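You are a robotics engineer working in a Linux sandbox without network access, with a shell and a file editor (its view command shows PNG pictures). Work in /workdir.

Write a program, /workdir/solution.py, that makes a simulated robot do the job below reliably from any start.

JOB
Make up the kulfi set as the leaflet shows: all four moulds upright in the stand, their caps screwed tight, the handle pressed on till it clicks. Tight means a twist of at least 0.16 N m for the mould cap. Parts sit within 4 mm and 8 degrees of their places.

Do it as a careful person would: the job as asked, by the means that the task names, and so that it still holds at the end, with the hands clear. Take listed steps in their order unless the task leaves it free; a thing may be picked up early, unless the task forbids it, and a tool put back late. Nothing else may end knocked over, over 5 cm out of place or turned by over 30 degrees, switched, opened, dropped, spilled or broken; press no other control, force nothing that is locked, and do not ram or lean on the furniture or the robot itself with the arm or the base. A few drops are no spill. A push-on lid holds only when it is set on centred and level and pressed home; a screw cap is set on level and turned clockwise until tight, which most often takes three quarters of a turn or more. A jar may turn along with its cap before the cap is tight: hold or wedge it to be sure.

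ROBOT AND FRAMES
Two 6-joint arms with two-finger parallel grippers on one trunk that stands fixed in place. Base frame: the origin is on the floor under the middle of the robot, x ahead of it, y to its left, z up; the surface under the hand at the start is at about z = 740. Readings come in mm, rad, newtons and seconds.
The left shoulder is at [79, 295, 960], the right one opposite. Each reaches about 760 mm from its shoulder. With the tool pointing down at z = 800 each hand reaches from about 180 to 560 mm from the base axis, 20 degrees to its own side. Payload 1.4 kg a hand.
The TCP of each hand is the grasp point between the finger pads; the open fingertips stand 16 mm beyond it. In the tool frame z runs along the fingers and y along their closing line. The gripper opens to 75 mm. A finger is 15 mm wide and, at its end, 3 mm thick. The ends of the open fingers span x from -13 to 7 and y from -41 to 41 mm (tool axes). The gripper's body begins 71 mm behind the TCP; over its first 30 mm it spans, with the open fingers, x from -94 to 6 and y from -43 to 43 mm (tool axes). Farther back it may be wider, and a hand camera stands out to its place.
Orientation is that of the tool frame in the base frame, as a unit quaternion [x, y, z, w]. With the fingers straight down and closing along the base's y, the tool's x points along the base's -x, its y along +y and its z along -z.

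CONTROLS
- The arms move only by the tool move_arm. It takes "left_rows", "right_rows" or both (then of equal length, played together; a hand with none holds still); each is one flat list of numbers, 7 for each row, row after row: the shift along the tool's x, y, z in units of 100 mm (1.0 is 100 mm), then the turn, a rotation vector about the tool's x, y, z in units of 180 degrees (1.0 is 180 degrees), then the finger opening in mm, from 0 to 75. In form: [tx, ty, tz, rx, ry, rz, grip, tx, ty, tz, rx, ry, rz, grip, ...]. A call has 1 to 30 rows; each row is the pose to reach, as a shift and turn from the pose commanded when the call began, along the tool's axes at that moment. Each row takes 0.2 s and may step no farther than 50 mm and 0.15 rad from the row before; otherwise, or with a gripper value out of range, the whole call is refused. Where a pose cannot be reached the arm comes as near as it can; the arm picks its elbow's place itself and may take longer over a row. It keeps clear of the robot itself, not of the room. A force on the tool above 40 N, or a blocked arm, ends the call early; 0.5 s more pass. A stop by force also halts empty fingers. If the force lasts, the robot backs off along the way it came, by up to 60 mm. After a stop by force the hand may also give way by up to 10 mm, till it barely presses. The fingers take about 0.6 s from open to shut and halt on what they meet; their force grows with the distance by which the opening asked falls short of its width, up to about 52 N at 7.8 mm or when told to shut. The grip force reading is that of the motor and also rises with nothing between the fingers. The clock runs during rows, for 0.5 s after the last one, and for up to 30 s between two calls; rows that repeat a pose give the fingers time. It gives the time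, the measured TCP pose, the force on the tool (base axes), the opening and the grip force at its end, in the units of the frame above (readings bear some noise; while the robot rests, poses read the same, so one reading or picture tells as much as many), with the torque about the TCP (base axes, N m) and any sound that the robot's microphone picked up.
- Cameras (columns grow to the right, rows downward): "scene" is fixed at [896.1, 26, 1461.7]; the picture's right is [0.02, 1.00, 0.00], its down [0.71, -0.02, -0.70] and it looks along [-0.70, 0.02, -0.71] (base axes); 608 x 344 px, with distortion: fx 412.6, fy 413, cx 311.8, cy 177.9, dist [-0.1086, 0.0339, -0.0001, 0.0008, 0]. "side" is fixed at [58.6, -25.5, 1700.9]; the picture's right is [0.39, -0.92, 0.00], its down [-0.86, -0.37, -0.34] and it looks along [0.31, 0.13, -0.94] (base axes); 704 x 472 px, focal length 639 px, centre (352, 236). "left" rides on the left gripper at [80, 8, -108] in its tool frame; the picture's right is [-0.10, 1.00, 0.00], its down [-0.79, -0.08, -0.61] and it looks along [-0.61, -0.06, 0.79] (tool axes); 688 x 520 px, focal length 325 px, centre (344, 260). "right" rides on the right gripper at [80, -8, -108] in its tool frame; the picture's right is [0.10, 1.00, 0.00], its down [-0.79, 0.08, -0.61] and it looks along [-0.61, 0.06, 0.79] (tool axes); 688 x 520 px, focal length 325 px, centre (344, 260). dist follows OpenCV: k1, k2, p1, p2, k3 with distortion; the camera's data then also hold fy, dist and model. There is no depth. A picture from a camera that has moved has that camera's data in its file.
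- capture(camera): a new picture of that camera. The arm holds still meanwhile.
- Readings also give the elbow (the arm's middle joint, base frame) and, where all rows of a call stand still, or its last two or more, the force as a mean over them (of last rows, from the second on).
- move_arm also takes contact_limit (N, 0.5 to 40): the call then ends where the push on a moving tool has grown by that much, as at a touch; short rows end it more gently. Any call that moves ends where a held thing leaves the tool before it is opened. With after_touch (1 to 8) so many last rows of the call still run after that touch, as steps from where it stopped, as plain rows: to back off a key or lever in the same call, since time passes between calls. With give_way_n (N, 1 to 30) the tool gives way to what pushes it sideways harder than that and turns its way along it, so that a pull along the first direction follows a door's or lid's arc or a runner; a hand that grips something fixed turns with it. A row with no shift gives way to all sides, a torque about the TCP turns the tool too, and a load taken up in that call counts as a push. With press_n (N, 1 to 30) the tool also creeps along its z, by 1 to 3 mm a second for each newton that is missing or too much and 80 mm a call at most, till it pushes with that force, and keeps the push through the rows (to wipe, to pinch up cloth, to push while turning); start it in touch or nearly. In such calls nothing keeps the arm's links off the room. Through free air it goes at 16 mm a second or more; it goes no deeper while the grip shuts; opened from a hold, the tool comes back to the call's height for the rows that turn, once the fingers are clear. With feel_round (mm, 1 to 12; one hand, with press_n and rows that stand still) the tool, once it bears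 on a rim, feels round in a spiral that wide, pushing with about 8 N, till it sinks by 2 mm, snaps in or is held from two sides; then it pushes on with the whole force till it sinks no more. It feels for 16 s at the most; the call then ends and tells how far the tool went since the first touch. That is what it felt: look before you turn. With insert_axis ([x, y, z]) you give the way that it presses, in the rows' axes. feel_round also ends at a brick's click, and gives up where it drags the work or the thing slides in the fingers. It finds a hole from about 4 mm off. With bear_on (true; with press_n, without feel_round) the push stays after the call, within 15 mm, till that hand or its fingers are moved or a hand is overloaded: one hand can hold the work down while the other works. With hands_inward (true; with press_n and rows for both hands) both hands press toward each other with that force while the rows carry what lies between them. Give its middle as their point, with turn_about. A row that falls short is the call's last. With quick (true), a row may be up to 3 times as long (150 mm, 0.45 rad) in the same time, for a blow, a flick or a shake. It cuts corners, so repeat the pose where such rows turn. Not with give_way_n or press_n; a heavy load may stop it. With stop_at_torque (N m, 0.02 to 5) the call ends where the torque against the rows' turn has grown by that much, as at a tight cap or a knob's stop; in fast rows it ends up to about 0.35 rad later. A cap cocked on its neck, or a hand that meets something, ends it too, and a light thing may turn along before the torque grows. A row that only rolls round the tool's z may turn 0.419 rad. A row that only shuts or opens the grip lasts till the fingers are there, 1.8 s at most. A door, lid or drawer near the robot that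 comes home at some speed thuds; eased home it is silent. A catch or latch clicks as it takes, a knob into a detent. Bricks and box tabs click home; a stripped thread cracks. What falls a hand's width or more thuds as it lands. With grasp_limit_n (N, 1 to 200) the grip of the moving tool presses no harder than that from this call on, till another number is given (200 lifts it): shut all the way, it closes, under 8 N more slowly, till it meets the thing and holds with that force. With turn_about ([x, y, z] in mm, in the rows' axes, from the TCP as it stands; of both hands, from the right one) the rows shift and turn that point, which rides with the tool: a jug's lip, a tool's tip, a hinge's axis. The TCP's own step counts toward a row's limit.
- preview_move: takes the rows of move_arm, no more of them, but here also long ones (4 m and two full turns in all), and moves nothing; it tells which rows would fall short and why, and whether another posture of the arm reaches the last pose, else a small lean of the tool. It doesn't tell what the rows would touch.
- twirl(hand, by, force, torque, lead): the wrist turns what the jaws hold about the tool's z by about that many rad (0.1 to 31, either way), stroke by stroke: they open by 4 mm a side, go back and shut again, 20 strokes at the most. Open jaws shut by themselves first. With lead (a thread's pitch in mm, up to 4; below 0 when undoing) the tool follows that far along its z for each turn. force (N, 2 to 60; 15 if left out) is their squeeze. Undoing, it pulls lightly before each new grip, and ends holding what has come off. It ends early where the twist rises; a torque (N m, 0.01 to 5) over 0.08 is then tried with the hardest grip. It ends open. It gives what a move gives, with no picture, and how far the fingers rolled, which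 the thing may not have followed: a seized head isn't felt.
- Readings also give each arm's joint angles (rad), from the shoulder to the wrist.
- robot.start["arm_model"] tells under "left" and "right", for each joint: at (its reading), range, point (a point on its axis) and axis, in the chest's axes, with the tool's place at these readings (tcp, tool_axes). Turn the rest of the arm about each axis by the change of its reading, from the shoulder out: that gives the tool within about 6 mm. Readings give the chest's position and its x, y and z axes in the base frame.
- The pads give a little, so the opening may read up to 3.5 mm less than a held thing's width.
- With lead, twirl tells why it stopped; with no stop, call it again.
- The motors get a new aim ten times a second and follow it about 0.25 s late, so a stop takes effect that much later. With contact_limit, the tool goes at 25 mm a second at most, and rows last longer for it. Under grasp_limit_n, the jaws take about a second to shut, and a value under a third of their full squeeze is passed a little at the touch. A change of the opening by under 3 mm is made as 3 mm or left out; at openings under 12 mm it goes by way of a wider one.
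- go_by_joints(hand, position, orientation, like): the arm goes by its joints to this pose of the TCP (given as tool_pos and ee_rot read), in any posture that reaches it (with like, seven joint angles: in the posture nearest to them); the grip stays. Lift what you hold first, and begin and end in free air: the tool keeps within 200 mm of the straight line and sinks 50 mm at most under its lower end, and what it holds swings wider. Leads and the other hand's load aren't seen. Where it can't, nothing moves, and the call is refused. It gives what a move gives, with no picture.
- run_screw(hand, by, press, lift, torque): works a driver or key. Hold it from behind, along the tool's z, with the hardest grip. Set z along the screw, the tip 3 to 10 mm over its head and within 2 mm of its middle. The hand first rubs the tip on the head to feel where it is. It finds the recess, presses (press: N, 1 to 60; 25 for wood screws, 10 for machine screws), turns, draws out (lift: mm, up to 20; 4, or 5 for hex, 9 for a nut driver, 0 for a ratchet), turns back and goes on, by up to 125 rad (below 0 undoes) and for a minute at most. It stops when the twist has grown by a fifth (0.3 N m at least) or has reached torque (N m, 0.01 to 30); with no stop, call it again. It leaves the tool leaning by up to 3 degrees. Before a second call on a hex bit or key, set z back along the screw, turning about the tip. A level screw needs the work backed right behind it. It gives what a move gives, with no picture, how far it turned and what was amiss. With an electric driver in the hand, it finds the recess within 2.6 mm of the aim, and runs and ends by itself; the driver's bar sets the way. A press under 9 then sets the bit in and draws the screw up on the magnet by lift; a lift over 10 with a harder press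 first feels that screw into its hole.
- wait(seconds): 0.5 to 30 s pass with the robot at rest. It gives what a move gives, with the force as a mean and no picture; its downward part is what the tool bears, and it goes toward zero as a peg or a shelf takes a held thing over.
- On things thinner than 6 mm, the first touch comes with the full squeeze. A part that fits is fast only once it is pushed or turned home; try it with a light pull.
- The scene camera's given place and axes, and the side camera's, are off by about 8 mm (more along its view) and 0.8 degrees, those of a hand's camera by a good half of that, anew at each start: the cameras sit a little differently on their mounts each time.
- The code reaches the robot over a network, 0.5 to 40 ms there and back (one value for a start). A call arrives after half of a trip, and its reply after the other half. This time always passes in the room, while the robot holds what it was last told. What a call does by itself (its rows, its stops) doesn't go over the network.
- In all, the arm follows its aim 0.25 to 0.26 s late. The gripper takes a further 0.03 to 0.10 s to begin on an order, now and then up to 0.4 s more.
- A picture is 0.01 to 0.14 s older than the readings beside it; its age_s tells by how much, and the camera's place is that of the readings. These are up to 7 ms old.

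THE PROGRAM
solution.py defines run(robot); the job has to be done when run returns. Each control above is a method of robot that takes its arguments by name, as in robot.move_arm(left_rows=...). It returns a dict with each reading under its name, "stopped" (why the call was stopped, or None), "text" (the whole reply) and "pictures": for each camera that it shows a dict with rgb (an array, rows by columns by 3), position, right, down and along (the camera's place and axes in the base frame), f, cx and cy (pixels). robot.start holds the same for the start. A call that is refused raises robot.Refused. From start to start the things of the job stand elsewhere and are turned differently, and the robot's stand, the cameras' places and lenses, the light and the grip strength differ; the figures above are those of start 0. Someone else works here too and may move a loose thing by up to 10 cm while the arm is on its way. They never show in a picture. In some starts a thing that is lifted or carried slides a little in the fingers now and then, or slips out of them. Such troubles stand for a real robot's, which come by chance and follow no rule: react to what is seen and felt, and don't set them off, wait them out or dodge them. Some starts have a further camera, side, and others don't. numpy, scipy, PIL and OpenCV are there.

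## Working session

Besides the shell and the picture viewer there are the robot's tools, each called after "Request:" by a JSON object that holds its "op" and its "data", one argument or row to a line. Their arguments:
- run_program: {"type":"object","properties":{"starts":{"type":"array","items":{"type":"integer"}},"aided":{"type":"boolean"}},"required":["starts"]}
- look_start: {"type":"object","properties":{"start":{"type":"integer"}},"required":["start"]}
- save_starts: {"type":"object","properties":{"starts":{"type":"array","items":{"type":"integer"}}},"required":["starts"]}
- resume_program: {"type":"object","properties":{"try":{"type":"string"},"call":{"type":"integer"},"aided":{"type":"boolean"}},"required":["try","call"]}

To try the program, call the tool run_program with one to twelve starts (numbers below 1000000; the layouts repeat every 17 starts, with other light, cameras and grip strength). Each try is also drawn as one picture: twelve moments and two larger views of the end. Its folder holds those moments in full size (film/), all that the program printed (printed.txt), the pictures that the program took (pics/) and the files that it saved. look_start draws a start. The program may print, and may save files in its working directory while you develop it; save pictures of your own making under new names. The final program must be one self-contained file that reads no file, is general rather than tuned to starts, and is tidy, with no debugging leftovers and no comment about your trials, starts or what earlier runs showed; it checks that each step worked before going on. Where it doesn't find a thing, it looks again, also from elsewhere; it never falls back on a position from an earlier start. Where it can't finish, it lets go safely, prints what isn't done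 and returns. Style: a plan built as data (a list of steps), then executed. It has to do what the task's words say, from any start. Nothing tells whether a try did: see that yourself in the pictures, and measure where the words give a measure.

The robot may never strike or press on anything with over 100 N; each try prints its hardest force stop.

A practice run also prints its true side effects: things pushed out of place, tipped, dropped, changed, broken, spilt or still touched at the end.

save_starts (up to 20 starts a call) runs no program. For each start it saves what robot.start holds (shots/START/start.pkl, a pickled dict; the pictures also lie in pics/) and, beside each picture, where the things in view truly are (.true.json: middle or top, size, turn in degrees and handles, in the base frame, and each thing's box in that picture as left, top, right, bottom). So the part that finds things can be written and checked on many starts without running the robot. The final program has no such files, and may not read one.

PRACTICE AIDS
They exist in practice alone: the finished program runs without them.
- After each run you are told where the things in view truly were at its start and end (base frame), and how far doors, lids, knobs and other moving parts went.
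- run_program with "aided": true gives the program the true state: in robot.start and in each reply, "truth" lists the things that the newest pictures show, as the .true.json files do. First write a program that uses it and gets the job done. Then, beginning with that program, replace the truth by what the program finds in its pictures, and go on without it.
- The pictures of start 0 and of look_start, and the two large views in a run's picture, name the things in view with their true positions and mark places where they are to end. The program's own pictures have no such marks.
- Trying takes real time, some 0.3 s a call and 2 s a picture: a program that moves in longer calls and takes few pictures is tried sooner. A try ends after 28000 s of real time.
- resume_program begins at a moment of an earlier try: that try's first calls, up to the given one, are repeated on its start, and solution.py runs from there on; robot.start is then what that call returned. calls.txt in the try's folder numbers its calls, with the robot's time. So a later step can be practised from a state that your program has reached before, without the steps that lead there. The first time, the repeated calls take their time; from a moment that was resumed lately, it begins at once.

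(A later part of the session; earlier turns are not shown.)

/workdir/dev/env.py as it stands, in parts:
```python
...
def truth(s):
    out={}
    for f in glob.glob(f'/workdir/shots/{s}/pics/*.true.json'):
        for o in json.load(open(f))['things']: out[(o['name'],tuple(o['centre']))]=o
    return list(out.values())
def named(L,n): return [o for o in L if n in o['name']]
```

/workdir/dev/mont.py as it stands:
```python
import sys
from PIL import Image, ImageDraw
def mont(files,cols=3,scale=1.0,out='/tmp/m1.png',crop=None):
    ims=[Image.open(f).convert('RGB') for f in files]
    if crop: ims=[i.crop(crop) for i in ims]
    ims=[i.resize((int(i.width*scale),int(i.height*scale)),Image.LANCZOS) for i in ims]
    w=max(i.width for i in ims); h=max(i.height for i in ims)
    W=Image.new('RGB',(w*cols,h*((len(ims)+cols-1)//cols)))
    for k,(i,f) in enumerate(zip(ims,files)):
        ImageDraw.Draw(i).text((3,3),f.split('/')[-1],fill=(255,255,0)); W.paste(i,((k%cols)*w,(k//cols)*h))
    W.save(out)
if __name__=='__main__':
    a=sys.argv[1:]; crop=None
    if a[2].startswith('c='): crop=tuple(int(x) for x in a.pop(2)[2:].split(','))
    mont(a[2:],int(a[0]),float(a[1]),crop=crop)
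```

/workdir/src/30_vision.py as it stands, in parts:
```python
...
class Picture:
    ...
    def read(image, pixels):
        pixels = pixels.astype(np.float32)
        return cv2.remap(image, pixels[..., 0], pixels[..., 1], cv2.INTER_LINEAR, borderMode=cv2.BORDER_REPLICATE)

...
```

```bash
cd /workdir && cat src/50_world.py
```

```text
# ---------------------------------------------------------------- the table, and ways to handle what is on it

# How a part is taken: the height on its axis, how far the TCP stays behind that, the opening, the widths
# and the squeeze when held, and the tool's leans from the axis (deg) for fitting it and for only carrying it.
Grip = collections.namedtuple("Grip", "height behind opening widths squeeze fitting carrying")
GRIPS = {MOULD: Grip(82, 6, 62, (36, 44), 35, (63, 70, 75, 56, -50), (83, 100, 115, -65, -83, -100, -115)),
         CAP: Grip(8, 10.5, 64, (43, 50), 200, (0,), (15, 28, 38, -15, -25, -34)),
         HANDLE: Grip(85, 6, 46, (20, 29), 200, (-55, 62, -65, 72), (87, 105, 120, -87, -105, -120)),
         STAND: Grip(47, 14, 30, (3, 21), 200, (), (10, 20, 30, 0))}
SPINS = np.arange(0, 360, 15) * DEG
# The height of a part's lower end over the stand's foot, when it is home and when it just begins to enter.
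HOME = {MOULD: CUP_FLOOR, CAP: 88.5, HANDLE: RING_TOP}
ENTRY = {MOULD: RING_TOP, CAP: 100.5, HANDLE: PEG_TOP}
APPROACH, HOVER = 45.0, 15.0
SCREW_REACH, SET_REACH, NEAREST_STAND = 455.0, 505.0, 345.0

Hold = collections.namedtuple("Hold", "cost arm lean pick place")


class Part:
    def __init__(self, shape, T):
        self.shape, self.pose = shape, T

    def middle(self):
        return apply(self.pose, self.shape.centre)


def lying(shape, xy, turn, floor=BOARD_Z):
    """The pose of a part at rest on a level surface."""
    tilt, height = RESTING[shape]
    return pose(rz(turn) @ ry(tilt), (*xy, floor + height)) @ shift(-shape.centre)


def grasp(shape, lean, spin):
    """The tool's pose in a part's frame."""
    grip = GRIPS[shape]
    return pose(rz(spin) @ ry(-lean * DEG) @ DOWN, (0, 0, grip.height)) @ shift(0, 0, -grip.behind)


def carrying_leans(shape):
    """All leans in which a part can be held, those first in which the tool comes down straightest."""
    grip = GRIPS[shape]
    return sorted(grip.fitting + grip.carrying, key=lambda lean: abs(abs(lean) - RESTING[shape][0] / DEG))


def backed(T, distance=APPROACH):
    return T @ shift(0, 0, -distance)


def aligned(tool, held, goal):
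    """The tool pose next to this one that lays the axis of the held part on that of the goal."""
    now = tool @ held
    return pose(swing(now[:3, 2], goal[:3, 2]), goal[:3, 3]) @ shift(-now[:3, 3]) @ tool


def strain(arm, T):
    """A small cost for a wrist that is bent or rolled far from its middle."""
    q = inverse(arm.side, T)[0]
    return 0.2 * (q[4] - np.pi / 2) ** 2 + 0.05 * q[5] ** 2


def trunk_gap(points):
    return np.min([corner_gap(np.maximum(low - points, points - high)) for low, high in TRUNK], 0)


def spare_reach(arms, T):
    """With the stand at pose T, by how much each ring is in reach: of one arm to screw, of both to set caps."""
    rings = apply(T, [(*at, 0) for at in RINGS])[:, :2]
    spans = np.array([norm(rings - (arm_base(arm.side) + arm.error[:3])[:2], axis=1) for arm in arms])
    return min(SCREW_REACH - spans.min(0).max(), SET_REACH - spans.max())


class World:
    """The board, the stand, the loose parts, and the parts fitted to the stand by (shape, ring)."""

    def __init__(self, board, stand):
        self.board, self.stand = Part(BOARD, board), Part(STAND, stand)
        self.loose, self.fitted = [], {}

    def parts(self, without=()):
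        return [part for part in (self.stand, *self.loose, *self.fitted.values()) if part not in without]

    def backdrop(self, *without):
        bodies = [part for part in (self.board, *self.parts()) if part not in without]
        return [(TABLE, np.eye(4), 0), (BAR, np.eye(4), 0)] + [(part.shape, part.pose, 0) for part in bodies]

    def seat(self, shape, ring, heights=HOME):
        return self.stand.pose @ shift(*(MIDDLE if ring is None else RINGS[ring]), heights[shape])

    def move(self, part, T):
        step = T @ inv(part.pose)
        for each in [part, *(self.fitted.values() if part is self.stand else ())]:
            each.pose = step @ each.pose

    def beyond_board(self, points):
        return (abs(apply(inv(self.board.pose), points)[..., :2]) - BOARD_HALF).max(-1)

    def floor(self, points):
        return np.where(self.beyond_board(points) < 3, BOARD_Z, TABLE_Z)

    # clearance
    def gaps(self, points, without=()):
        """How far each point is from the robot's trunk, the leaflet, the chocks and the parts."""
        on_board = apply(inv(self.board.pose), points)
        gaps = [trunk_gap(points) - 4, (BOARD_HALF[0] + 17 + 0.55 * on_board[:, 2] - on_board[:, 0]) * 0.87,
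                norm(on_board[:, None] - CHOCKS, axis=2).min(1) - 3]
        for part in self.parts(without):
            if norm(points - part.middle(), axis=1).min() < part.shape.radius + 80:
                gaps.append(part.shape.gap(apply(inv(part.pose), points)))
        return np.min(gaps, 0)

    def clearance(self, arm, q, opening, held=None, without=()):
        """The least gap round the hand, the wrist and a held part. The floor may come a little nearer."""
        T, (as_read, (_, elbow, forearm, wrist), pitch) = arm.tool(q), forward(arm.side, q)
        hand = hand_balls(arm.side, round(opening))
        links = np.array([wrist, wrist - 45 * pitch[:, 0], forearm, (elbow + 2 * forearm) / 3])
        points, radii = np.vstack([apply(T, hand[:, :3]), links]), np.r_[hand[:, 3], [45] * len(links)]
        if held:
            skin = apply(T @ held.pose, held.shape.points[::7])
            points, radii = np.vstack([points, skin]), np.r_[radii, np.zeros(len(skin))]
        gaps = [self.gaps(points, without), points[:, 2] - self.floor(points) + 5,
                trunk_gap(apply(as_read @ inv(T), points)) - 8]
        return (np.min(gaps, 0) - radii).min()

    def risk(self, arm, poses, opening, without=()):
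        """Grows as reach or clearance gets tight on a way through these poses; infinite where it is barred."""
        if min(inverse(arm.side, T)[1] for T in poses) < -0.15:
            return np.inf
        worst = 0.0
        for T in poses:
            q, room = arm.solve(T, 1)
            gap = self.clearance(arm, q, opening, without=without) if room > 0.09 else -1
            if gap < 1:
                return np.inf
            worst = max(worst, ramp(room, 0.4, 0.09) ** 2 + 2 * ramp(gap, 9, 1) ** 2)
        return worst

    def route(self, arm, goal):
        """Postures that take the arm to a goal posture over everything, lifting from the shoulder."""
        start, best = arm.joints(), (-np.inf, None)
        lifted = lambda q, by: q - by * np.eye(6)[1]
        clear = lambda q: self.clearance(arm, q, arm.opening(), arm.held)
        ends = clear(start), clear(goal)
        for first, last in sorted(itertools.product((0, 0.14, 0.3, 0.5), repeat=2), key=sum):
            path = [lifted(start, first), lifted(goal, last), goal]
            spare = min(clear(q) - min(25, ends[0] + 60 * norm(q - start), ends[1] + 60 * norm(q - goal))
                        for q in between([start] + path, 0.05))
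            if spare > -2:
                return path
            best = max(best, (spare, path), key=lambda option: option[0])
        if best[0] < -18:
            raise Failed(f"no free way for the {arm.name} arm")
        return best[1]

    # grasps
    def best_spin(self, arm, shape, T, lean, entry=0.0, without=()):
        """Risk and tool pose of the best way round to hold a part at pose T, which it enters from entry above."""
        best = (np.inf, None)
        for spin in SPINS[::6] if shape is STAND else SPINS:
            tool = T @ grasp(shape, lean, spin)
            level = abs(tool[2, 1]) if abs(T[2, 2]) < 0.6 else 0.0
            if tool[2, 2] < -0.3 and level < 0.55:
                poses = [tool, backed(tool), backed(tool, 15)] + [raised(tool, h) for h in (entry / 2, entry) if entry]
                cost = self.risk(arm, poses, GRIPS[shape].opening, without) + 3 * level**2 + strain(arm, tool)
                best = min(best, (cost, tool), key=lambda option: option[0])
        return best

    def transfer(self, arms, part, goal, leans, entry=0.0, at=None):
        """The best Hold that takes a part (as it lies, or at another pose) to a goal, or None."""
        holds = []
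        for arm, (rank, lean) in itertools.product(arms, enumerate(leans)):
            cost, pick = self.best_spin(arm, part.shape, part.pose if at is None else at, lean, without=[part])
            if cost < min([hold.cost for hold in holds], default=np.inf):
                more, place = self.best_spin(arm, part.shape, goal, lean, entry, [part])
                holds.append(Hold(cost + more + 0.08 * rank, arm, lean, pick, place))
        return min((hold for hold in holds if hold.cost < np.inf), key=lambda hold: hold.cost, default=None)

    def fitting(self, arms, part, ring, at=None):
        shape = part.shape
        entry = ENTRY[shape] - HOME[shape] + HOVER
        return self.transfer(arms, part, self.seat(shape, ring), GRIPS[shape].fitting, entry, at)

    # free places
    def board_grid(self, margin, pitch):
        xs, ys = (np.arange(-half, half + 1, pitch) for half in BOARD_HALF - margin)
        return apply(self.board.pose, [(x, y, 0) for x in xs for y in ys])[:, :2]

    def spots(self, part, shunned=None):
        """Poses in which a part could be set aside, the handiest first, away from a shunned pose of the stand."""
        shape, spots = part.shape, []
        if shape is MOULD:
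            heading = np.arctan2(*self.board.pose[1::-1, 0])
            spots = [lying(shape, apply(self.board.pose, (*at, 0))[:2], heading) for at in CRADLES]
            spots = [T for T in spots if all(norm(other.middle() - apply(T, shape.centre)) > 60
                                             for other in self.parts([part]))]
        flat = []
        for xy in self.board_grid(shape.radius + 5, 30):
            side = min(SIDES.values(), key=lambda side: norm(xy - arm_base(side)[:2]))
            out = xy - arm_base(side)[:2]
            for turn in (0,) if shape is CAP else (0, np.pi):
                T = lying(shape, xy, np.arctan2(out[1], out[0]) + turn)
                gap = self.gaps(apply(T, shape.points[::5]), [part]).min()
                if gap > 15 and (shunned is None or norm(xy - shunned[:2, 3]) > STAND_RADIUS + shape.radius + 25):
                    flat.append((abs(norm(out) - 330) + 0.1 * norm(xy - part.middle()[:2]) + 4 * max(45 - gap, 0), T))
        return spots + [T for _, T in sorted(flat, key=lambda spot: spot[0])]

    def in_the_way(self, T):
        """The loose parts that would touch the stand at pose T."""
        return [part for part in self.loose
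                if norm(apply(inv(T) @ part.pose, part.shape.points)[:, :2], axis=1).min() < STAND_RADIUS + 10]

    def work_places(self, arms):
        """Poses for the stand that bring its rings well within reach, the least trouble first."""
        places = []
        for xy in self.board_grid(STAND_RADIUS - 16, 8):
            T = pose(self.stand.pose[:3, :3], (*xy, BOARD_Z))
            if xy[0] > NEAREST_STAND and norm(apply(self.board.pose, CHOCKS)[:, :2] - xy, axis=1).min() > STAND_RADIUS + 15:
                overhang = max(self.beyond_board(T[:3, 3]) + STAND_RADIUS, 0)
                places.append((max(20 - spare_reach(arms, T), 0) + 0.15 * norm(xy - self.stand.pose[:2, 3])
                               + 0.5 * overhang + 8 * len(self.in_the_way(T)), T))
        return [T for _, T in sorted(places, key=lambda place: place[0])]
```

```bash
cd /workdir && cat src/60_workplace.py
```

```text
# ---------------------------------------------------------------- getting about and looking

COUNTS = {CAP: 4, HANDLE: 1, MOULD: 4}
PLACES = [(shape, ring) for shape in (MOULD, CAP) for ring in range(4)] + [(HANDLE, None)]
SIGHT_LINES = unit([(0, -0.38, 1), (0, -0.1, 1), (0.55, -0.25, 1), (-0.55, -0.25, 1)])
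SURVEYS = [[(-40, 80), (-20, 260), (100, 170)], [(-120, 150), (40, 20), (120, 320), (-90, 360)]]
LEVEL = (8, 8, 1.0, 0.006, 0.006, 0.2)
ANYHOW = (8, 8, 8, 0.25, 0.25, 0.25)


def good(fit):
    return fit.share > 0.5 and fit.found > 12


class Workplace:
    """Moves the two arms about the table, one at a time, and keeps track of what is on it."""

    def __init__(self, robot):
        self.robot, self.world = robot, None
        self.arms = [Arm(robot, name) for name in SIDES]

    # getting about
    def park(self, *arms):
        for arm in arms or self.arms:
            goal = inverse(arm.side, pose(rz(arm.side * 40 * DEG) @ DOWN, (245, arm.side * 470, 1000)))[0]
            if abs(arm.joints() - goal).max() > 0.1:
                arm.follow(self.world.route(arm, goal) if self.world else [goal])

    def travel(self, arm, T):
        self.park(*[other for other in self.arms if other is not arm])
        q, room = arm.solve(T)
        if room < 0:
            raise Failed(f"the {arm.name} arm cannot reach {T[:3, 3].round()}")
        arm.follow(self.world.route(arm, q))

    def viewpoints(self, arm, point, distance, pitches, rolls=(0,), lines=SIGHT_LINES):
        """Tool poses, well clear of everything, that put a point into the free half of the hand's picture."""
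        out = point - arm_base(arm.side)
        for line, yaw, pitch, roll in itertools.product(lines, (0, -30, 30), pitches, rolls):
            R = rz(np.arctan2(out[1], out[0]) + yaw * DEG) @ ry(-pitch * DEG) @ DOWN @ rz(roll * DEG)
            T = pose(R, point - R @ apply(arm.mount, line * distance))
            q, room = arm.solve(T, 1)
            if room > 0.2 and T[2, 3] > BOARD_Z + 95 and self.world.clearance(arm, q, OPEN) > 35:
                yield T

    def view(self, arm, point, distance):
        """Takes a picture of a point from as steeply above as the arm can."""
        for pitch in (-10, 0, 12, 25, 40, -25):
            for T in self.viewpoints(arm, point, distance, [pitch], lines=SIGHT_LINES[:1]):
                self.travel(arm, T)
                return [self.look(arm)]
        return []

    def look(self, arm):
        """A picture from the hand. What the hand holds is measured afresh in it."""
        picture, held = arm.look(), arm.held
        if held:
            for spans in ((12, 6, 3, 3), (30, 20, 12, 6, 3, 3)):
                fit = fit_body([picture], held.shape, arm.holding(), [4] * 3 + [0.12] * 3, self.world.backdrop(), spans)
                if good(fit):
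                    break
            else:
                raise Failed(f"the {held.shape.name} is not in the fingers as it should be")
            held.pose = inv(arm.tool()) @ fit.pose
            picture.own_parts.append((held.shape, inv(arm.mount) @ held.pose, 0))
        return picture

    # calibration
    def overview(self):
        """The poses of the board and the stand, from the fixed camera, itself fitted to the robot's bar."""
        picture = Picture(self.robot.capture(camera="scene")["pictures"]["scene"], on_hand=False)
        score, xy, turn = search(picture.from_above(picture.colours[GREEN], BOARD_Z), BOARD, 0.0,
                                 np.arange(-12, 13, 3) * DEG, 1)[0]
        board = fit_body([picture], BOARD, pose(rz(turn), (*xy, BOARD_Z)), (15, 15, 0.1, 1e-4, 1e-4, 0.05),
                         [(TABLE, np.eye(4), 0)], (8, 4, 3)).pose
        stand = self.find_stand([picture], World(board, board))
        if score < 0.25 or stand is None:
            raise Failed("the kit board and the stand do not show in the scene camera")

        def poses(x):
            both = nudge(board, np.r_[x[6:8], 0, 0, 0, x[8]])
            return both, nudge(both @ inv(board) @ stand, np.r_[x[9:11], 0, 0, 0, x[11]])

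        def layout(x):
            bodies = [(BAR, np.eye(4), 1), (TABLE, np.eye(4), 0), *zip((BOARD, STAND), poses(x), (1, 1))]
            return [in_view(picture, bodies, picture.camera @ twist(x[:6]))]

        spread = [6, 6, 10] + [0.012] * 3 + [20, 20, 0.03, 4, 4, 0.02]
        return poses(Fit([picture], layout, spread, (14, 10, 6, 4, 3, 3)).x)

    def calibrate(self):
        """Measures each arm's errors against the stand, which has to stay put meanwhile."""
        self.park()
        self.world = World(*self.overview())
        for arm in self.arms:
            self.calibrate_arm(arm)
        self.park()
        if norm(self.overview()[1][:3, 3] - self.world.stand.pose[:3, 3]) > 4:
            raise Failed("the stand has moved during the calibration")

    def calibrate_arm(self, arm):
        arm.forget()
        middle, pictures = self.world.stand.middle(), []
        views = [*self.viewpoints(arm, middle, 220, (-20, 0, 22), (-90, -40, 0, 40, 90)),
                 *self.viewpoints(arm, middle, 300, (-12, 12), (-70, 0, 70)),
                 *self.viewpoints(arm, middle, 240, (42, 58))]
        views = views[::1 + len(views) // 100]
        postures = [arm.solve(T, 1)[0] for T in views]
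        doubt = lambda q: np.diag(arm.camera_doubt(q)) @ ([1] * 3 + [200**2] * 3)
        for _ in range(min(14, len(views))):
            rating = [doubt(q) if pictures else T[2, 3] - 200 * strain(arm, T) for q, T in zip(postures, views)]
            index = int(np.argmax(rating))
            postures.pop(index)
            self.travel(arm, views.pop(index))
            if not pictures:
                arm.fit_mount([arm.look()])
            pictures.append(self.sight_stand(arm))
            if len(arm.sightings) == 9:
                arm.fit_mount(pictures[:6])
                return arm.fit_errors()
        raise Failed(f"the {arm.name} camera does not see the stand well enough")

    def sight_stand(self, arm):
        """Measures the camera's pose from its picture of the stand, and refits the arm's errors."""
        picture = arm.look()
        bodies = [(STAND, self.world.stand.pose, 1)] + self.world.backdrop(self.world.stand)
        root = 3 * np.linalg.cholesky(arm.camera_doubt(arm.joints()))
        layout = lambda x: [in_view(picture, bodies, picture.camera @ twist(root @ x))]
        fit = Fit([picture], layout, np.ones(6), (14, 8, 4, 3))
        if fit.share < 0.75:
            right, down = picture.displacement(layout(np.zeros(6))[0], ORANGE) / picture.focal
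            start = np.linalg.solve(root, (0, 0, 0, down, -right, 0))
            fit = max(fit, Fit([picture], layout, np.ones(6), (24, 16, 12, 8, 4, 3), start), key=lambda f: f.found)
        if fit.share > 0.6 and fit.found > 80:
            arm.add_sighting(picture.camera @ twist(root @ fit.x), root @ fit.covariance @ root.T)
            arm.fit_errors()
        return picture

    # finding things
    def find_stand(self, pictures, world):
        """The stand's pose, turned as nearly as may be as it was; None if it does not show."""
        orange = np.max([picture.from_above(picture.colours[ORANGE], BOARD_Z + 15) for picture in pictures], 0)
        orange *= apply(inv(world.board.pose), np.dstack([MAP, MAP[..., 0]]))[..., 0] < BOARD_HALF[0] + 10
        orange *= world.beyond_board(np.dstack([MAP, MAP[..., 0]])) < 100
        xy = search(orange, STAND, 0.0, [0.0], 1)[0][1]
        best = None
        for turn in np.array([0, 18, -18, 36, -36]) * DEG:
            trial = World(world.board.pose, world.stand.pose)
            trial.fitted = {place: Part(part.shape, part.pose) for place, part in world.fitted.items()}
            trial.move(trial.stand, pose(rz(turn) @ world.stand.pose[:3, :3], (*xy, BOARD_Z)))
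            fit = fit_body(pictures, STAND, trial.stand.pose, (15, 15, 0.1, 1e-4, 1e-4, 0.15),
                           trial.backdrop(trial.stand), (14, 8, 5, 3, 3))
            best = max(best or fit, fit, key=lambda f: f.found)
        return best.pose if good(best) else None

    def refit(self, pictures, part, spread, spans=(16, 8, 4, 3)):
        """Corrects a part's pose from pictures. Tells whether it showed where it was thought to be."""
        fit = fit_body(pictures, part.shape, part.pose, spread, self.world.backdrop(part), spans)
        if good(fit):
            self.world.move(part, fit.pose)
        return good(fit)

    def fit_loose(self, pictures, shape, xy, turn, *without):
        """Fits a loose part as lying flat and, at the board's edge or if that fits badly, as propped up."""
        world, backdrop = self.world, self.world.backdrop(*without)
        point = np.r_[xy, BOARD_Z]
        flat = fit_body(pictures, shape, lying(shape, xy, turn, world.floor(point)), LEVEL, backdrop)
        at_edge = -0.5 * shape.radius < world.beyond_board(point) < shape.radius + 5
        if flat.share > 0.65 and not at_edge:
            return flat
        outward = unit([world.beyond_board(point + step) - world.beyond_board(point) for step in np.eye(3)])
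        tipped = nudge(lying(shape, xy, turn), np.r_[-3 * UP, 0.35 * np.cross(UP, outward)], shape.centre)
        propped = max((fit_body(pictures, shape, T, ANYHOW, backdrop, (16, 12, 8, 5, 3, 3)) for T in (flat.pose, tipped)),
                      key=lambda fit: fit.found)
        return propped if propped.found > 1.12 * flat.found else flat

    def relocate(self, picture, part):
        """Corrects the pose of a loose part or the stand from a close picture, or fails if it has gone."""
        if part is self.world.stand:
            seen = self.refit([picture], part, LEVEL)
        else:
            turn = 0.0 if part.shape is CAP else np.arctan2(*part.pose[1::-1, 2])
            fit = self.fit_loose([picture], part.shape, part.middle()[:2], turn, part)
            seen, part.pose = good(fit), fit.pose
        if not seen:
            raise Failed(f"the {part.shape.name} is not where it was")

    def evidence(self, pictures, shape):
        """A map of where the pictures show this shape's colour that nothing known accounts for."""
        known = [(BAR, np.eye(4), 0)] + [(part.shape, part.pose, 0) for part in self.world.parts()]
        total, weight = 0, 1e-3
        for picture in pictures:
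            free = (picture.render(in_view(picture, known), 4) == NOTHING).astype(np.float32)
            free = cv2.resize(cv2.erode(free, np.ones((3, 3), np.uint8)), tuple(picture.size))
            z = BOARD_Z + RESTING[shape][1]
            near = (300 / norm(np.dstack([MAP, np.full(MAP.shape[:2], z)]) - picture.camera[:3, 3], axis=2)) ** 6
            total = total + near * picture.from_above(picture.colours[shape.colour] * free, z)
            weight = weight + near * picture.from_above(free, z)
        cells = np.dstack([MAP, MAP[..., 0]])
        allowed = self.world.beyond_board(cells) < (-4 if shape is MOULD else 120)
        return total / weight * allowed * (apply(inv(self.world.board.pose), cells)[..., 0] < BOARD_HALF[0] + 30)

    def find_loose(self, pictures):
        """Finds the parts that are not on the stand. Tells whether all of them showed."""
        world = self.world
        world.loose = []
        for shape, count in COUNTS.items():
            wanted = count - sum(part.shape is shape for part in world.fitted.values())
            turns = [0.0] if shape is CAP else np.arange(0, 360, 10) * DEG
            places = search(self.evidence(pictures, shape), shape, RESTING[shape][0], turns, wanted + 3) if wanted else []
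            for score, xy, turn in places:
                if wanted and score > 0.15:
                    nearest = sorted(pictures, key=lambda picture: norm(picture.camera[:2, 3] - xy))[:4]
                    fit = max((self.fit_loose(nearest, shape, xy, turn + flip)
                               for flip in ((0,) if shape is CAP else (0, np.pi))), key=lambda f: f.found)
                    if good(fit):
                        world.loose.append(Part(shape, fit.pose))
                        wanted -= 1
        return len(world.loose) + len(world.fitted) == len(PLACES)

    def find_fitted(self, pictures):
        """Brings up to date which parts sit on the stand."""
        world = self.world
        for place in PLACES:
            part = world.fitted.pop(place, None) or Part(place[0], world.seat(*place))
            if (presence(pictures, part.shape, part.pose, world.backdrop()) or 0) > 0.6:
                world.fitted[place] = part

    def survey(self):
        """Looks over the table and finds everything; if something is missing, from more places."""
        world, pictures = self.world, []
        for points in SURVEYS:
            for arm in self.arms:
                arm.grip = OPEN
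                for x, y in points:
                    pictures += self.view(arm, apply(world.board.pose, (x, arm.side * y, 0)), 320)
            world.loose = []
            self.refit(pictures, world.board, (10, 10, 0.1, 1e-4, 1e-4, 0.02))
            if not self.refit(pictures, world.stand, LEVEL):
                stand = self.find_stand(pictures, world)
                if stand is None:
                    continue
                world.move(world.stand, stand)
            self.find_fitted(pictures)
            if self.find_loose(pictures):
                return
```

```bash
cd /workdir && cat src/70_job.py; cat dev/dry.py dev/d_common.py dev/d1.py dev/env.py dev/replay.py
```

```text
# ---------------------------------------------------------------- the steps of the job

EASY = 1.6


def cost_of(hold):
    return hold.cost if hold else np.inf


def spiral(T, radius, turns, wag=0.0):
    """Poses that wind out from T and in again, level, wagging clockwise and back about the vertical."""
    steps = np.linspace(0, 1, 8 * turns + 1)[1:]
    winding = zip(radius * np.minimum(steps / 0.8, (1 - steps) / 0.2), 2 * np.pi * turns * steps, steps)
    return [nudge(T, np.array([r * np.cos(a), r * np.sin(a), 0, 0, 0, -wag * np.sin(np.pi * s)])) for r, a, s in winding]


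class Job(Workplace):
    """The steps. Each one checks its result and raises Failed if that is not as it should be."""

    # taking and leaving
    def take(self, part, plan):
        """Picks up a part with the Hold that plan() gives for it as it lies. Returns that Hold."""
        world, grip = self.world, GRIPS[part.shape]
        for _ in range(4):
            hold = plan()
            if not hold:
                raise Failed(f"no way to take the {part.shape.name} as it lies")
            arm, before = hold.arm, part.pose
            arm.grip = grip.opening
            self.travel(arm, backed(hold.pick))
            self.relocate(self.look(arm), part)
            pick = part.pose @ inv(before) @ hold.pick
            change = untwist(inv(hold.pick) @ pick)
            if norm(change[:3]) < 8 and norm(change[3:]) < 0.15 and world.risk(arm, [pick], grip.opening, [part]) < np.inf:
                break
        else:
            raise Failed(f"the {part.shape.name} does not keep still")
        self.close_on(arm, pick, grip)
        arm.held = Part(part.shape, inv(arm.tool()) @ part.pose)
        if part in world.loose:
            world.loose.remove(part)
        return hold

    def close_on(self, arm, T, grip):
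        """Brings the open fingers down round something and shuts them on it."""
        arm.line(backed(T, 22), rest=1)
        arm.settle(backed(T, 22), 1.5)
        arm.line(T, mm=10, rest=1)
        if arm.settle(T, 1.0, tries=3) > 3.5:
            raise Failed("the fingers came down on something")
        arm.set_grip(0, grip.squeeze)
        if not grip.widths[0] < arm.opening() < grip.widths[1]:
            raise Failed(f"the fingers shut on {arm.opening():.0f} mm")

    def lift(self, arm, height=50):
        arm.line(backed(arm.tool(), height), mm=20, rest=1)
        self.look(arm)

    def let_go(self, arm, opening):
        """Takes the load off the arm, opens the fingers and draws them back."""
        T = arm.tool()
        arm.trim = np.zeros(6)
        arm.line(T, rest=1)
        arm.set_grip(opening)
        arm.held = None
        arm.line(backed(T), mm=20)

    def put_down(self, arm, tool, spot):
        """Sets the held part down at a pose on the table, with the tool about as given."""
        shape = arm.held.shape
        goal = lambda: aligned(tool, arm.held.pose, spot)
        self.travel(arm, raised(goal(), 35))
        self.look(arm)
        arm.line(raised(goal(), 12), rest=1)
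        arm.settle(raised(goal(), 12), 1.2)
        arm.line(goal(), force=-1.5 * UP, mm=5, rest=1)
        part = Part(shape, arm.holding())
        if part.middle()[2] > apply(spot, shape.centre)[2] + 5:
            raise Failed(f"something is in the way of the {shape.name}")
        self.let_go(arm, GRIPS[shape].opening)
        self.world.loose.append(part)
        self.relocate(self.look(arm), part)

    def set_aside(self, part, onward=lambda spot: 0.0, shunned=None):
        """Moves a loose part to a free spot, where its onward way is easy. Tells whether there was one."""
        world, leans = self.world, carrying_leans(part.shape)
        if all(world.best_spin(arm, part.shape, part.pose, lean, without=[part])[1] is None
               for arm in self.arms for lean in leans):
            return False
        least, best = np.inf, None
        for rank, spot in enumerate(world.spots(part, shunned)[:60]):
            cost = 0.1 * rank + onward(spot) if 0.1 * rank < least else np.inf
            if cost < least:
                cost += cost_of(world.transfer(self.arms, part, spot, leans))
                least, best = min((least, best), (cost, spot), key=lambda option: option[0])
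        if best is not None:
            hold = self.take(part, lambda: world.transfer(self.arms, part, best, leans))
            self.lift(hold.arm)
            self.put_down(hold.arm, hold.place, best)
        return best is not None

    def fetch(self, shape, ring):
        """Picks up a part of this shape in a way that suits its place, first moving things if need be."""
        world = self.world
        for _ in range(4):
            costs = {part: cost_of(world.fitting(self.arms, part, ring)) for part in world.loose if part.shape is shape}
            if not costs:
                raise Failed(f"no loose {shape.name} is to be seen")
            easiest = min(costs, key=costs.get)
            if costs[easiest] > EASY and any(self.bring_nearer(part, ring) for part in costs):
                continue
            if costs[easiest] < np.inf:
                hold = self.take(easiest, lambda: world.fitting(self.arms, easiest, ring))
                self.lift(hold.arm)
                return hold
            crowding = {other: min(norm(other.middle() - part.middle()) for part in costs)
                        for other in world.loose if other not in costs}
            if not any(crowding[other] < 130 and self.set_aside(other) for other in sorted(crowding, key=crowding.get)):
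                break
        raise Failed(f"no {shape.name} lies so that it can be taken")

    def bring_nearer(self, part, ring):
        def onward(spot):
            cost = cost_of(self.world.fitting(self.arms, part, ring, spot))
            return cost if cost < EASY - 0.3 else np.inf

        return self.set_aside(part, onward)

    # the stand
    def bring_stand(self):
        """Moves the stand, no farther than need be, so that each ring can be worked from above."""
        world, stand = self.world, self.world.stand
        if spare_reach(self.arms, stand.pose) > 0:
            return
        for place in world.work_places(self.arms)[:60:12]:
            if all(self.set_aside(part, shunned=place) for part in world.in_the_way(place)):
                break
        else:
            raise Failed("there is no room for the stand within reach")
        hold = self.take(stand, lambda: world.transfer(self.arms, stand, place, GRIPS[STAND].carrying))
        arm, start = hold.arm, hold.arm.tool()
        end = shift(place[:3, 3] - stand.pose[:3, 3]) @ start
        arm.line(raised(start, 50), force=2.5 * UP, mm=10)
        arm.line(raised(end, 50), force=2.5 * UP, mm=15)
        arm.line(raised(end, 12), force=2.5 * UP, mm=10)
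        arm.line(end, force=-1.0 * UP, mm=4, rest=1)
        world.move(stand, arm.holding())
        self.let_go(arm, GRIPS[STAND].opening)
        world.move(stand, lying(STAND, stand.pose[:2, 3], np.arctan2(*stand.pose[1::-1, 0])))
        self.relocate(self.look(arm), stand)

    # fitting parts
    def offer(self, hold, ring, height):
        """The tool's pose with the held part so high over the entry of its place."""
        held = hold.arm.held
        return aligned(hold.place, held.pose, raised(self.world.seat(held.shape, ring, ENTRY), height))

    def sunk(self, arm, ring):
        """How far the held part has gone in past the entry of its place."""
        return self.world.seat(arm.held.shape, ring, ENTRY)[2, 3] - arm.holding()[2, 3]

    def feel_in(self, arm, T, ring, depth, searches, wag=0.0):
        """Pushes the held part down from T, and feels about in spirals (force, radius) till it is so deep."""
        for force, radius in searches:
            arm.line(*(spiral(T, radius, 3, wag) if radius else [T]), force=-force * UP, mm=5, rest=1)
            if self.sunk(arm, ring) > depth:
                return
        raise Failed(f"the {arm.held.shape.name} does not go in")

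    def seat_mould(self, _):
        world = self.world
        ring = max((ring for ring in range(4) if (MOULD, ring) not in world.fitted),
                   key=lambda ring: norm(world.seat(MOULD, ring)[:3, 3] - arm_base(1)))
        hold = self.fetch(MOULD, ring)
        arm, depth = hold.arm, ENTRY[MOULD] - HOME[MOULD]
        self.travel(arm, self.offer(hold, ring, HOVER))
        for height in (8, -24):
            arm.line(self.offer(hold, ring, height), mm=10, rest=1)
            if arm.settle(self.offer(hold, ring, height), 1.2, tries=4) > 6:
                raise Failed("the mould does not enter its ring")
            self.relocate(self.look(arm), world.stand)
        self.feel_in(arm, self.offer(hold, ring, -depth), ring, depth - 2.5, [(2, 0), (3, 3), (4, 6)])
        self.let_go(arm, 56)
        self.confirm(arm, MOULD, ring)

    def confirm(self, arm, shape, ring):
        """Checks that a part that was just let go stands in its place."""
        world, picture = self.world, self.look(arm)
        part = Part(shape, world.seat(shape, ring))
        if (presence([picture], shape, part.pose, world.backdrop()) or 0) < 0.6:
            raise Failed(f"the {shape.name} is not in its place")
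        world.fitted[shape, ring] = part

    def set_cap(self, ring):
        world = self.world
        hold = self.fetch(CAP, ring)
        arm, mould = hold.arm, world.fitted[MOULD, ring]
        self.travel(arm, self.offer(hold, ring, 45))
        picture = self.look(arm)
        self.relocate(picture, world.stand)
        self.refit([picture], mould, (1.5, 1.5, 0.5, 0.03, 0.03, 1e-3), (8, 5, 3, 3))
        mouth = apply(mould.pose, (0, 0, MOULD_LENGTH)) - world.seat(CAP, ring)[:3, 3]
        over = lambda height: shift(*mouth[:2], 0) @ self.offer(hold, ring, height)
        arm.line(over(5), mm=15, rest=1)
        arm.settle(over(5), 0.6)
        self.feel_in(arm, over(-2), ring, 4.5, [(6, 0), (8, 3), (12, 6), (16, 9)], wag=0.35)
        self.let_go(arm, 60)
        self.confirm(arm, CAP, ring)


# offline planning with true positions
exec(open('/workdir/dev/env.py').read())
def world_of(k,off=(0,0)):
    T=truth(k); o=np.r_[off,0]
    w=World(shift(np.r_[named(T,'board')[0]['centre'][:2],752]+o),shift(np.r_[named(T,'kulfi stand')[0]['centre'][:2],752]+o))
    for t in T:
        c=np.array(t['centre'])+o
        if t['name']=='kulfi mould': w.loose.append(Part(MOULD,lying(MOULD,c[:2],0)))
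        if t['name']=='mould cap':
            P=lying(CAP,c[:2],0,c[2]-8); p=np.r_[c[:2],752]; out=unit([w.beyond_board(p+s)-w.beyond_board(p) for s in np.eye(3)])
            w.loose.append(Part(CAP,nudge(P,np.r_[0,0,0,t['tilt']*DEG*np.cross(UP,out)],CAP.centre)))
    return w,named(T,'handle')[0]
class Dry(Job):
    def take(s,part,plan):
        h=plan(); assert h; print(' ',part.shape.name,part.middle()[:2].round().astype(int),h.arm.name[0],h.lean,'%.1f'%h.cost,end='')
        if part in s.world.loose: s.world.loose.remove(part)
        s.part=part; return h
    def lift(s,a): pass
    def put_down(s,arm,tool,spot): s.world.loose.append(Part(s.part.shape,spot)); print(' ->',apply(spot,s.part.shape.centre)[:2].round().astype(int),end='')
if __name__=='__main__':
  for k in map(int,sys.argv[1:]):
    class R: start=start(k)
    j=Dry(R); w,h=world_of(k); j.world=w; t=time.time()
    p=Picture(R.start['pictures']['scene'],False); b=w.board.pose
    ev=p.from_above(p.colours[ORANGE],763)*(norm(MAP-h['centre'][:2],axis=2)<75); sc,xy,turn=search(ev,HANDLE,RESTING[HANDLE][0],np.arange(0,360,10)*DEG,1)[0]
    w.loose.append(Part(HANDLE,lying(HANDLE,h['centre'][:2],turn,h['centre'][2]-11.5)))
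    print(k,'board',b[:2,3],'spare',spare_reach(j.arms,w.stand.pose).round(),'handle',h['centre'],round(turn/DEG),len(w.loose))
    try:
        if spare_reach(j.arms,w.stand.pose)<=0:
            pl=w.work_places(j.arms)[0]; way=w.in_the_way(pl); print('   stand to',pl[:2,3],norm(pl[:2,3]-w.stand.pose[:2,3]).round(),spare_reach(j.arms,pl).round(),[p.shape.name for p in way])
            for p in way: print(j.set_aside(p,shunned=pl))
            hh=w.transfer(j.arms,w.stand,pl,GRIPS[STAND].carrying); print('   carry',hh and (hh.arm.name,hh.lean,round(hh.cost,2))); w.move(w.stand,pl)
        for ring in sorted(range(4),key=lambda r:-norm(w.seat(MOULD,r)[:3,3]-arm_base(1))): j.fetch(MOULD,ring); w.fitted[MOULD,ring]=Part(MOULD,w.seat(MOULD,ring)); print(end=';')
        for ring in range(4): j.fetch(CAP,ring); w.fitted[CAP,ring]=Part(CAP,w.seat(CAP,ring)); print(end=';')
        j.fetch(HANDLE,None); print(end=';')
    except Failed as e: print('  FAILED',e,[(p.shape.name,p.middle()) for p in w.loose])
    print('   time',round(time.time()-t))
# ---- dev only
import pickle, time, traceback
np.set_printoptions(suppress=True, precision=1, linewidth=200)
class Tap:
    """records all calls"""
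    def __init__(s, robot): s._r=robot; s.start=robot.start; s.Refused=robot.Refused; s.log=[]; s.truth={}; s.note(robot.start); s.t0=time.time(); s.busy=0
    def note(s, r):
        for n in {o['name'] for o in r.get('truth') or []}: s.truth[n]=[o for o in r['truth'] if o['name']==n]
    def __getattr__(s, name):
        def f(**k):
            t=time.time(); r=getattr(s._r,name)(**k); s.busy+=time.time()-t; s.log.append((name,k,r)); s.note(r)
            if name!='capture':
                ex=[l for l in extra(r) if not l.startswith('stops so far')]
                if ex: print('    >>',len(s.log),*ex)
            return r
        return f
def extra(r):
    return [l for l in r['text'].split('\n') if not l.startswith(('left_','right_','t:','chest','left joints','right joints'))]
def show(a,tag=''):
    T=a.tool(); r=a.reply; h=a.name; e=a.read_pose()[:3,3]-a.command[:3,3]
    print(f'#{len(a.robot.log)}',tag,h,'t',r['t'],T[:3,3],'z',np.degrees(T[:2,2]),'lag',e,'F',r[h+'_ft_force'],'M',r[h+'_wrist_torque'],'g',r[h+'_grip_width'],r[h+'_grasp_force'])
TRUE_NAME={'stand':'kulfi stand','mould':'kulfi mould','cap':'mould cap','handle':'stand handle','kit board':'green kit board'}
def versus(robot,shape,T):
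    c=apply(T,shape.centre); L=robot.truth.get(TRUE_NAME[shape.name]); txt=f'{shape.name} {c} tilt {np.degrees(angle(T[:3,2],UP)):.1f} dir {np.degrees(np.arctan2(T[1,2],T[0,2])):.0f}'
    if not L: return txt
    o=min(L,key=lambda o:norm(np.array(o['centre'])-c)); return txt+f" | true {o['centre']} tilt {o['tilt']} off {c-o['centre']}"
def P(x,y,z,yaw=0,pitch=0,roll=0): return pose(rz(yaw*DEG)@ry(-pitch*DEG)@DOWN@rz(roll*DEG),[x,y,z])
_Fit=Fit
def run(robot):
    robot=Tap(robot); w=Workplace(robot)
    old=Arm.add_sighting
    def add(a,cam,cov):
        d=untwist(inv(a.tool()@a.mount)@cam); print('  sighting',a.name,len(robot.log),d[:3],np.degrees(d[3:]),'sd',np.sqrt(np.diag(cov))[:3],'doubt',np.sqrt(np.diag(a.camera_doubt(a.joints())))[:3]); old(a,cam,cov)
    Arm.add_sighting=add
    try:
        w.calibrate(); print('time',time.time()-robot.t0,robot.busy)
        for a in w.arms: print(a.name,a.error[:3],np.degrees(a.error[3:12]),a.error[12:15],np.degrees(a.error[15:]),a.mount[:3,3])
        w.survey(); print('time',time.time()-robot.t0,robot.busy)
        robot.note(robot.start)
        for p in [w.world.board]+w.world.parts(): print(versus(robot,p.shape,p.pose))
    except Exception: traceback.print_exc()
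    pickle.dump(robot.log,open('log.pkl','wb'))
import pickle,sys,time,json,glob,os
for f in sorted(glob.glob('/workdir/src/[0-9]*.py')): exec(compile(open(f).read(),f,'exec'))
np.set_printoptions(suppress=True, precision=1, linewidth=200)
def start(s): return pickle.load(open(f'/workdir/shots/{s}/start.pkl','rb'))
def truth(s):
    out={}
    for f in glob.glob(f'/workdir/shots/{s}/pics/*.true.json'):
        for o in json.load(open(f))['things']: out[(o['name'],tuple(o['centre']))]=o
    return list(out.values())
def named(L,n): return [o for o in L if n in o['name']]
# offline replay of a logged run: Replay(run,start) acts as the robot, returning the logged replies in order
exec(open('/workdir/dev/env.py').read()); exec(open('/workdir/dev/d_common.py').read())
class Replay:
    class Refused(Exception): pass
    def __init__(s,run,start_): s.L=pickle.load(open(f'/workdir/runs/{run}/log.pkl','rb')); s.i=0; s.start=start_
    def __getattr__(s,name):
        def f(**k):
            n,kk,r=s.L[s.i]; assert n==name,(s.i,n,name); s.i+=1; return r
        return f
def overlay(p,bodies,out=None,zoom=1):
    im=cv2.resize(p.rgb,None,fx=zoom,fy=zoom,interpolation=cv2.INTER_CUBIC); scene=in_view(p,bodies)
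    for i,(sh,T,wt) in enumerate(scene):
        if wt:
            for u in p.edges(scene,i)['pixels']: cv2.circle(im,tuple(int(round(v)) for v in (u+.5)*zoom-.5),0 if zoom<2 else 1,(255,255,0),-1)
    if out: cv2.imwrite(out,im[...,::-1])
    return im
def crop(p,bodies,point,half=70,zoom=3):
    u=p.project(apply(inv(p.camera),point)); im=np.pad(overlay(p,bodies,zoom=zoom),((400*zoom,)*2,(400*zoom,)*2,(0,0))); x,y=((np.clip(u,-300,p.size+300)+400)*zoom).astype(int)
    return im[y-half*zoom:y+half*zoom,x-half*zoom:x+half*zoom]
def sheet(ims,cols,out='/tmp/m1.png'):
    ims=list(ims)+[ims[0]*0]*(-len(ims)%cols); cv2.imwrite(out,np.vstack([np.hstack(ims[i:i+cols]) for i in range(0,len(ims),cols)])[...,::-1])
```

View /workdir/start0/pics/000_scene.png

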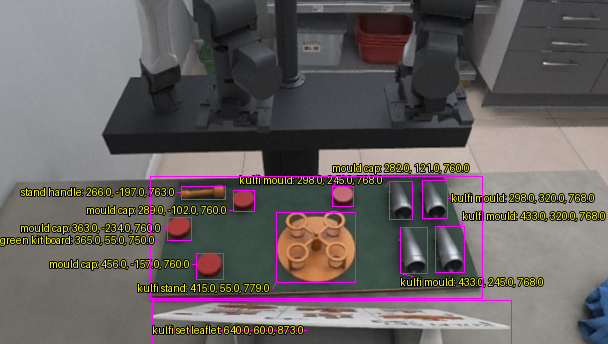

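```bash
cd /workdir && ls shots runs && python3 - <<'E'
exec(open('/workdir/dev/env.py').read())
for k in range(17):
    T=truth(k); b=np.array(named(T,'board')[0]['centre'])
    L=[o for o in T if 'leaflet' in o['name']]
    print(k,b,[ (np.array(o['centre'])-b,o.get('turn'),o.get('size')) for o in L][:1])
print(L[0])
E
python3 dev/mont.py 4 0.7 $(for k in 7 9 10 14 16 0 1 2; do ls shots/$k/pics/*scene.png; done)
```

```text
runs:
002_start2
003_start0
004_start0
005_start2
006_start0
006_start13
007_start0
008_start0
009_start0
010_start0
011_start0
012_start0
013_start0
014_start0
015_start0
016_start0
016_start1

shots:
0
1
10
11
12
13
14
15
16
2
3
4
5
6
7
8
9
0 [365.  55. 750.] [(array([275.,   5., 123.]), None, [420.0, 193.0, 265.0])]
1 [465. 105. 750.] []
2 [365.  55. 750.] [(array([284., -68., 123.]), None, [420.0, 193.0, 265.0])]
3 [365. 105. 750.] [(array([302.,  16., 123.]), None, [420.0, 193.0, 265.0])]
4 [465. 105. 750.] []
5 [465.  55. 750.] [(array([283.,  99., 123.]), None, [420.0, 193.0, 265.0])]
6 [415.  55. 750.] [(array([283.,  75., 123.]), None, [420.0, 193.0, 265.0])]
7 [415.   5. 750.] [(array([300.,  15., 123.]), None, [420.0, 193.0, 265.0])]
8 [365. 105. 750.] [(array([297., -35., 123.]), None, [420.0, 193.0, 265.0])]
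9 [415. 105. 750.] [(array([270.,  69., 123.]), None, [420.0, 193.0, 265.0])]
10 [315.  55. 750.] [(array([294.,  84., 123.]), None, [420.0, 193.0, 265.0])]
11 [415. -45. 750.] [(array([291., -37., 123.]), None, [420.0, 193.0, 265.0])]
12 [465.   5. 750.] []
13 [365.   5. 750.] [(array([278.,  62., 123.]), None, [420.0, 193.0, 265.0])]
14 [465.   5. 750.] []
15 [415.  55. 750.] [(array([292., -41., 123.]), None, [420.0, 193.0, 265.0])]
16 [315. -45. 750.] [(array([299.,  20., 123.]), None, [420.0, 193.0, 265.0])]
{'name': 'kulfi set leaflet', 'centre': [614.0, -25.0, 873.0], 'size': [420.0, 193.0, 265.0], 'yaw': -96.0, 'tilt': 0, 'foot_top_z': [740.0, 1005.0], 'box': [121, 300, 449, 520]}
```

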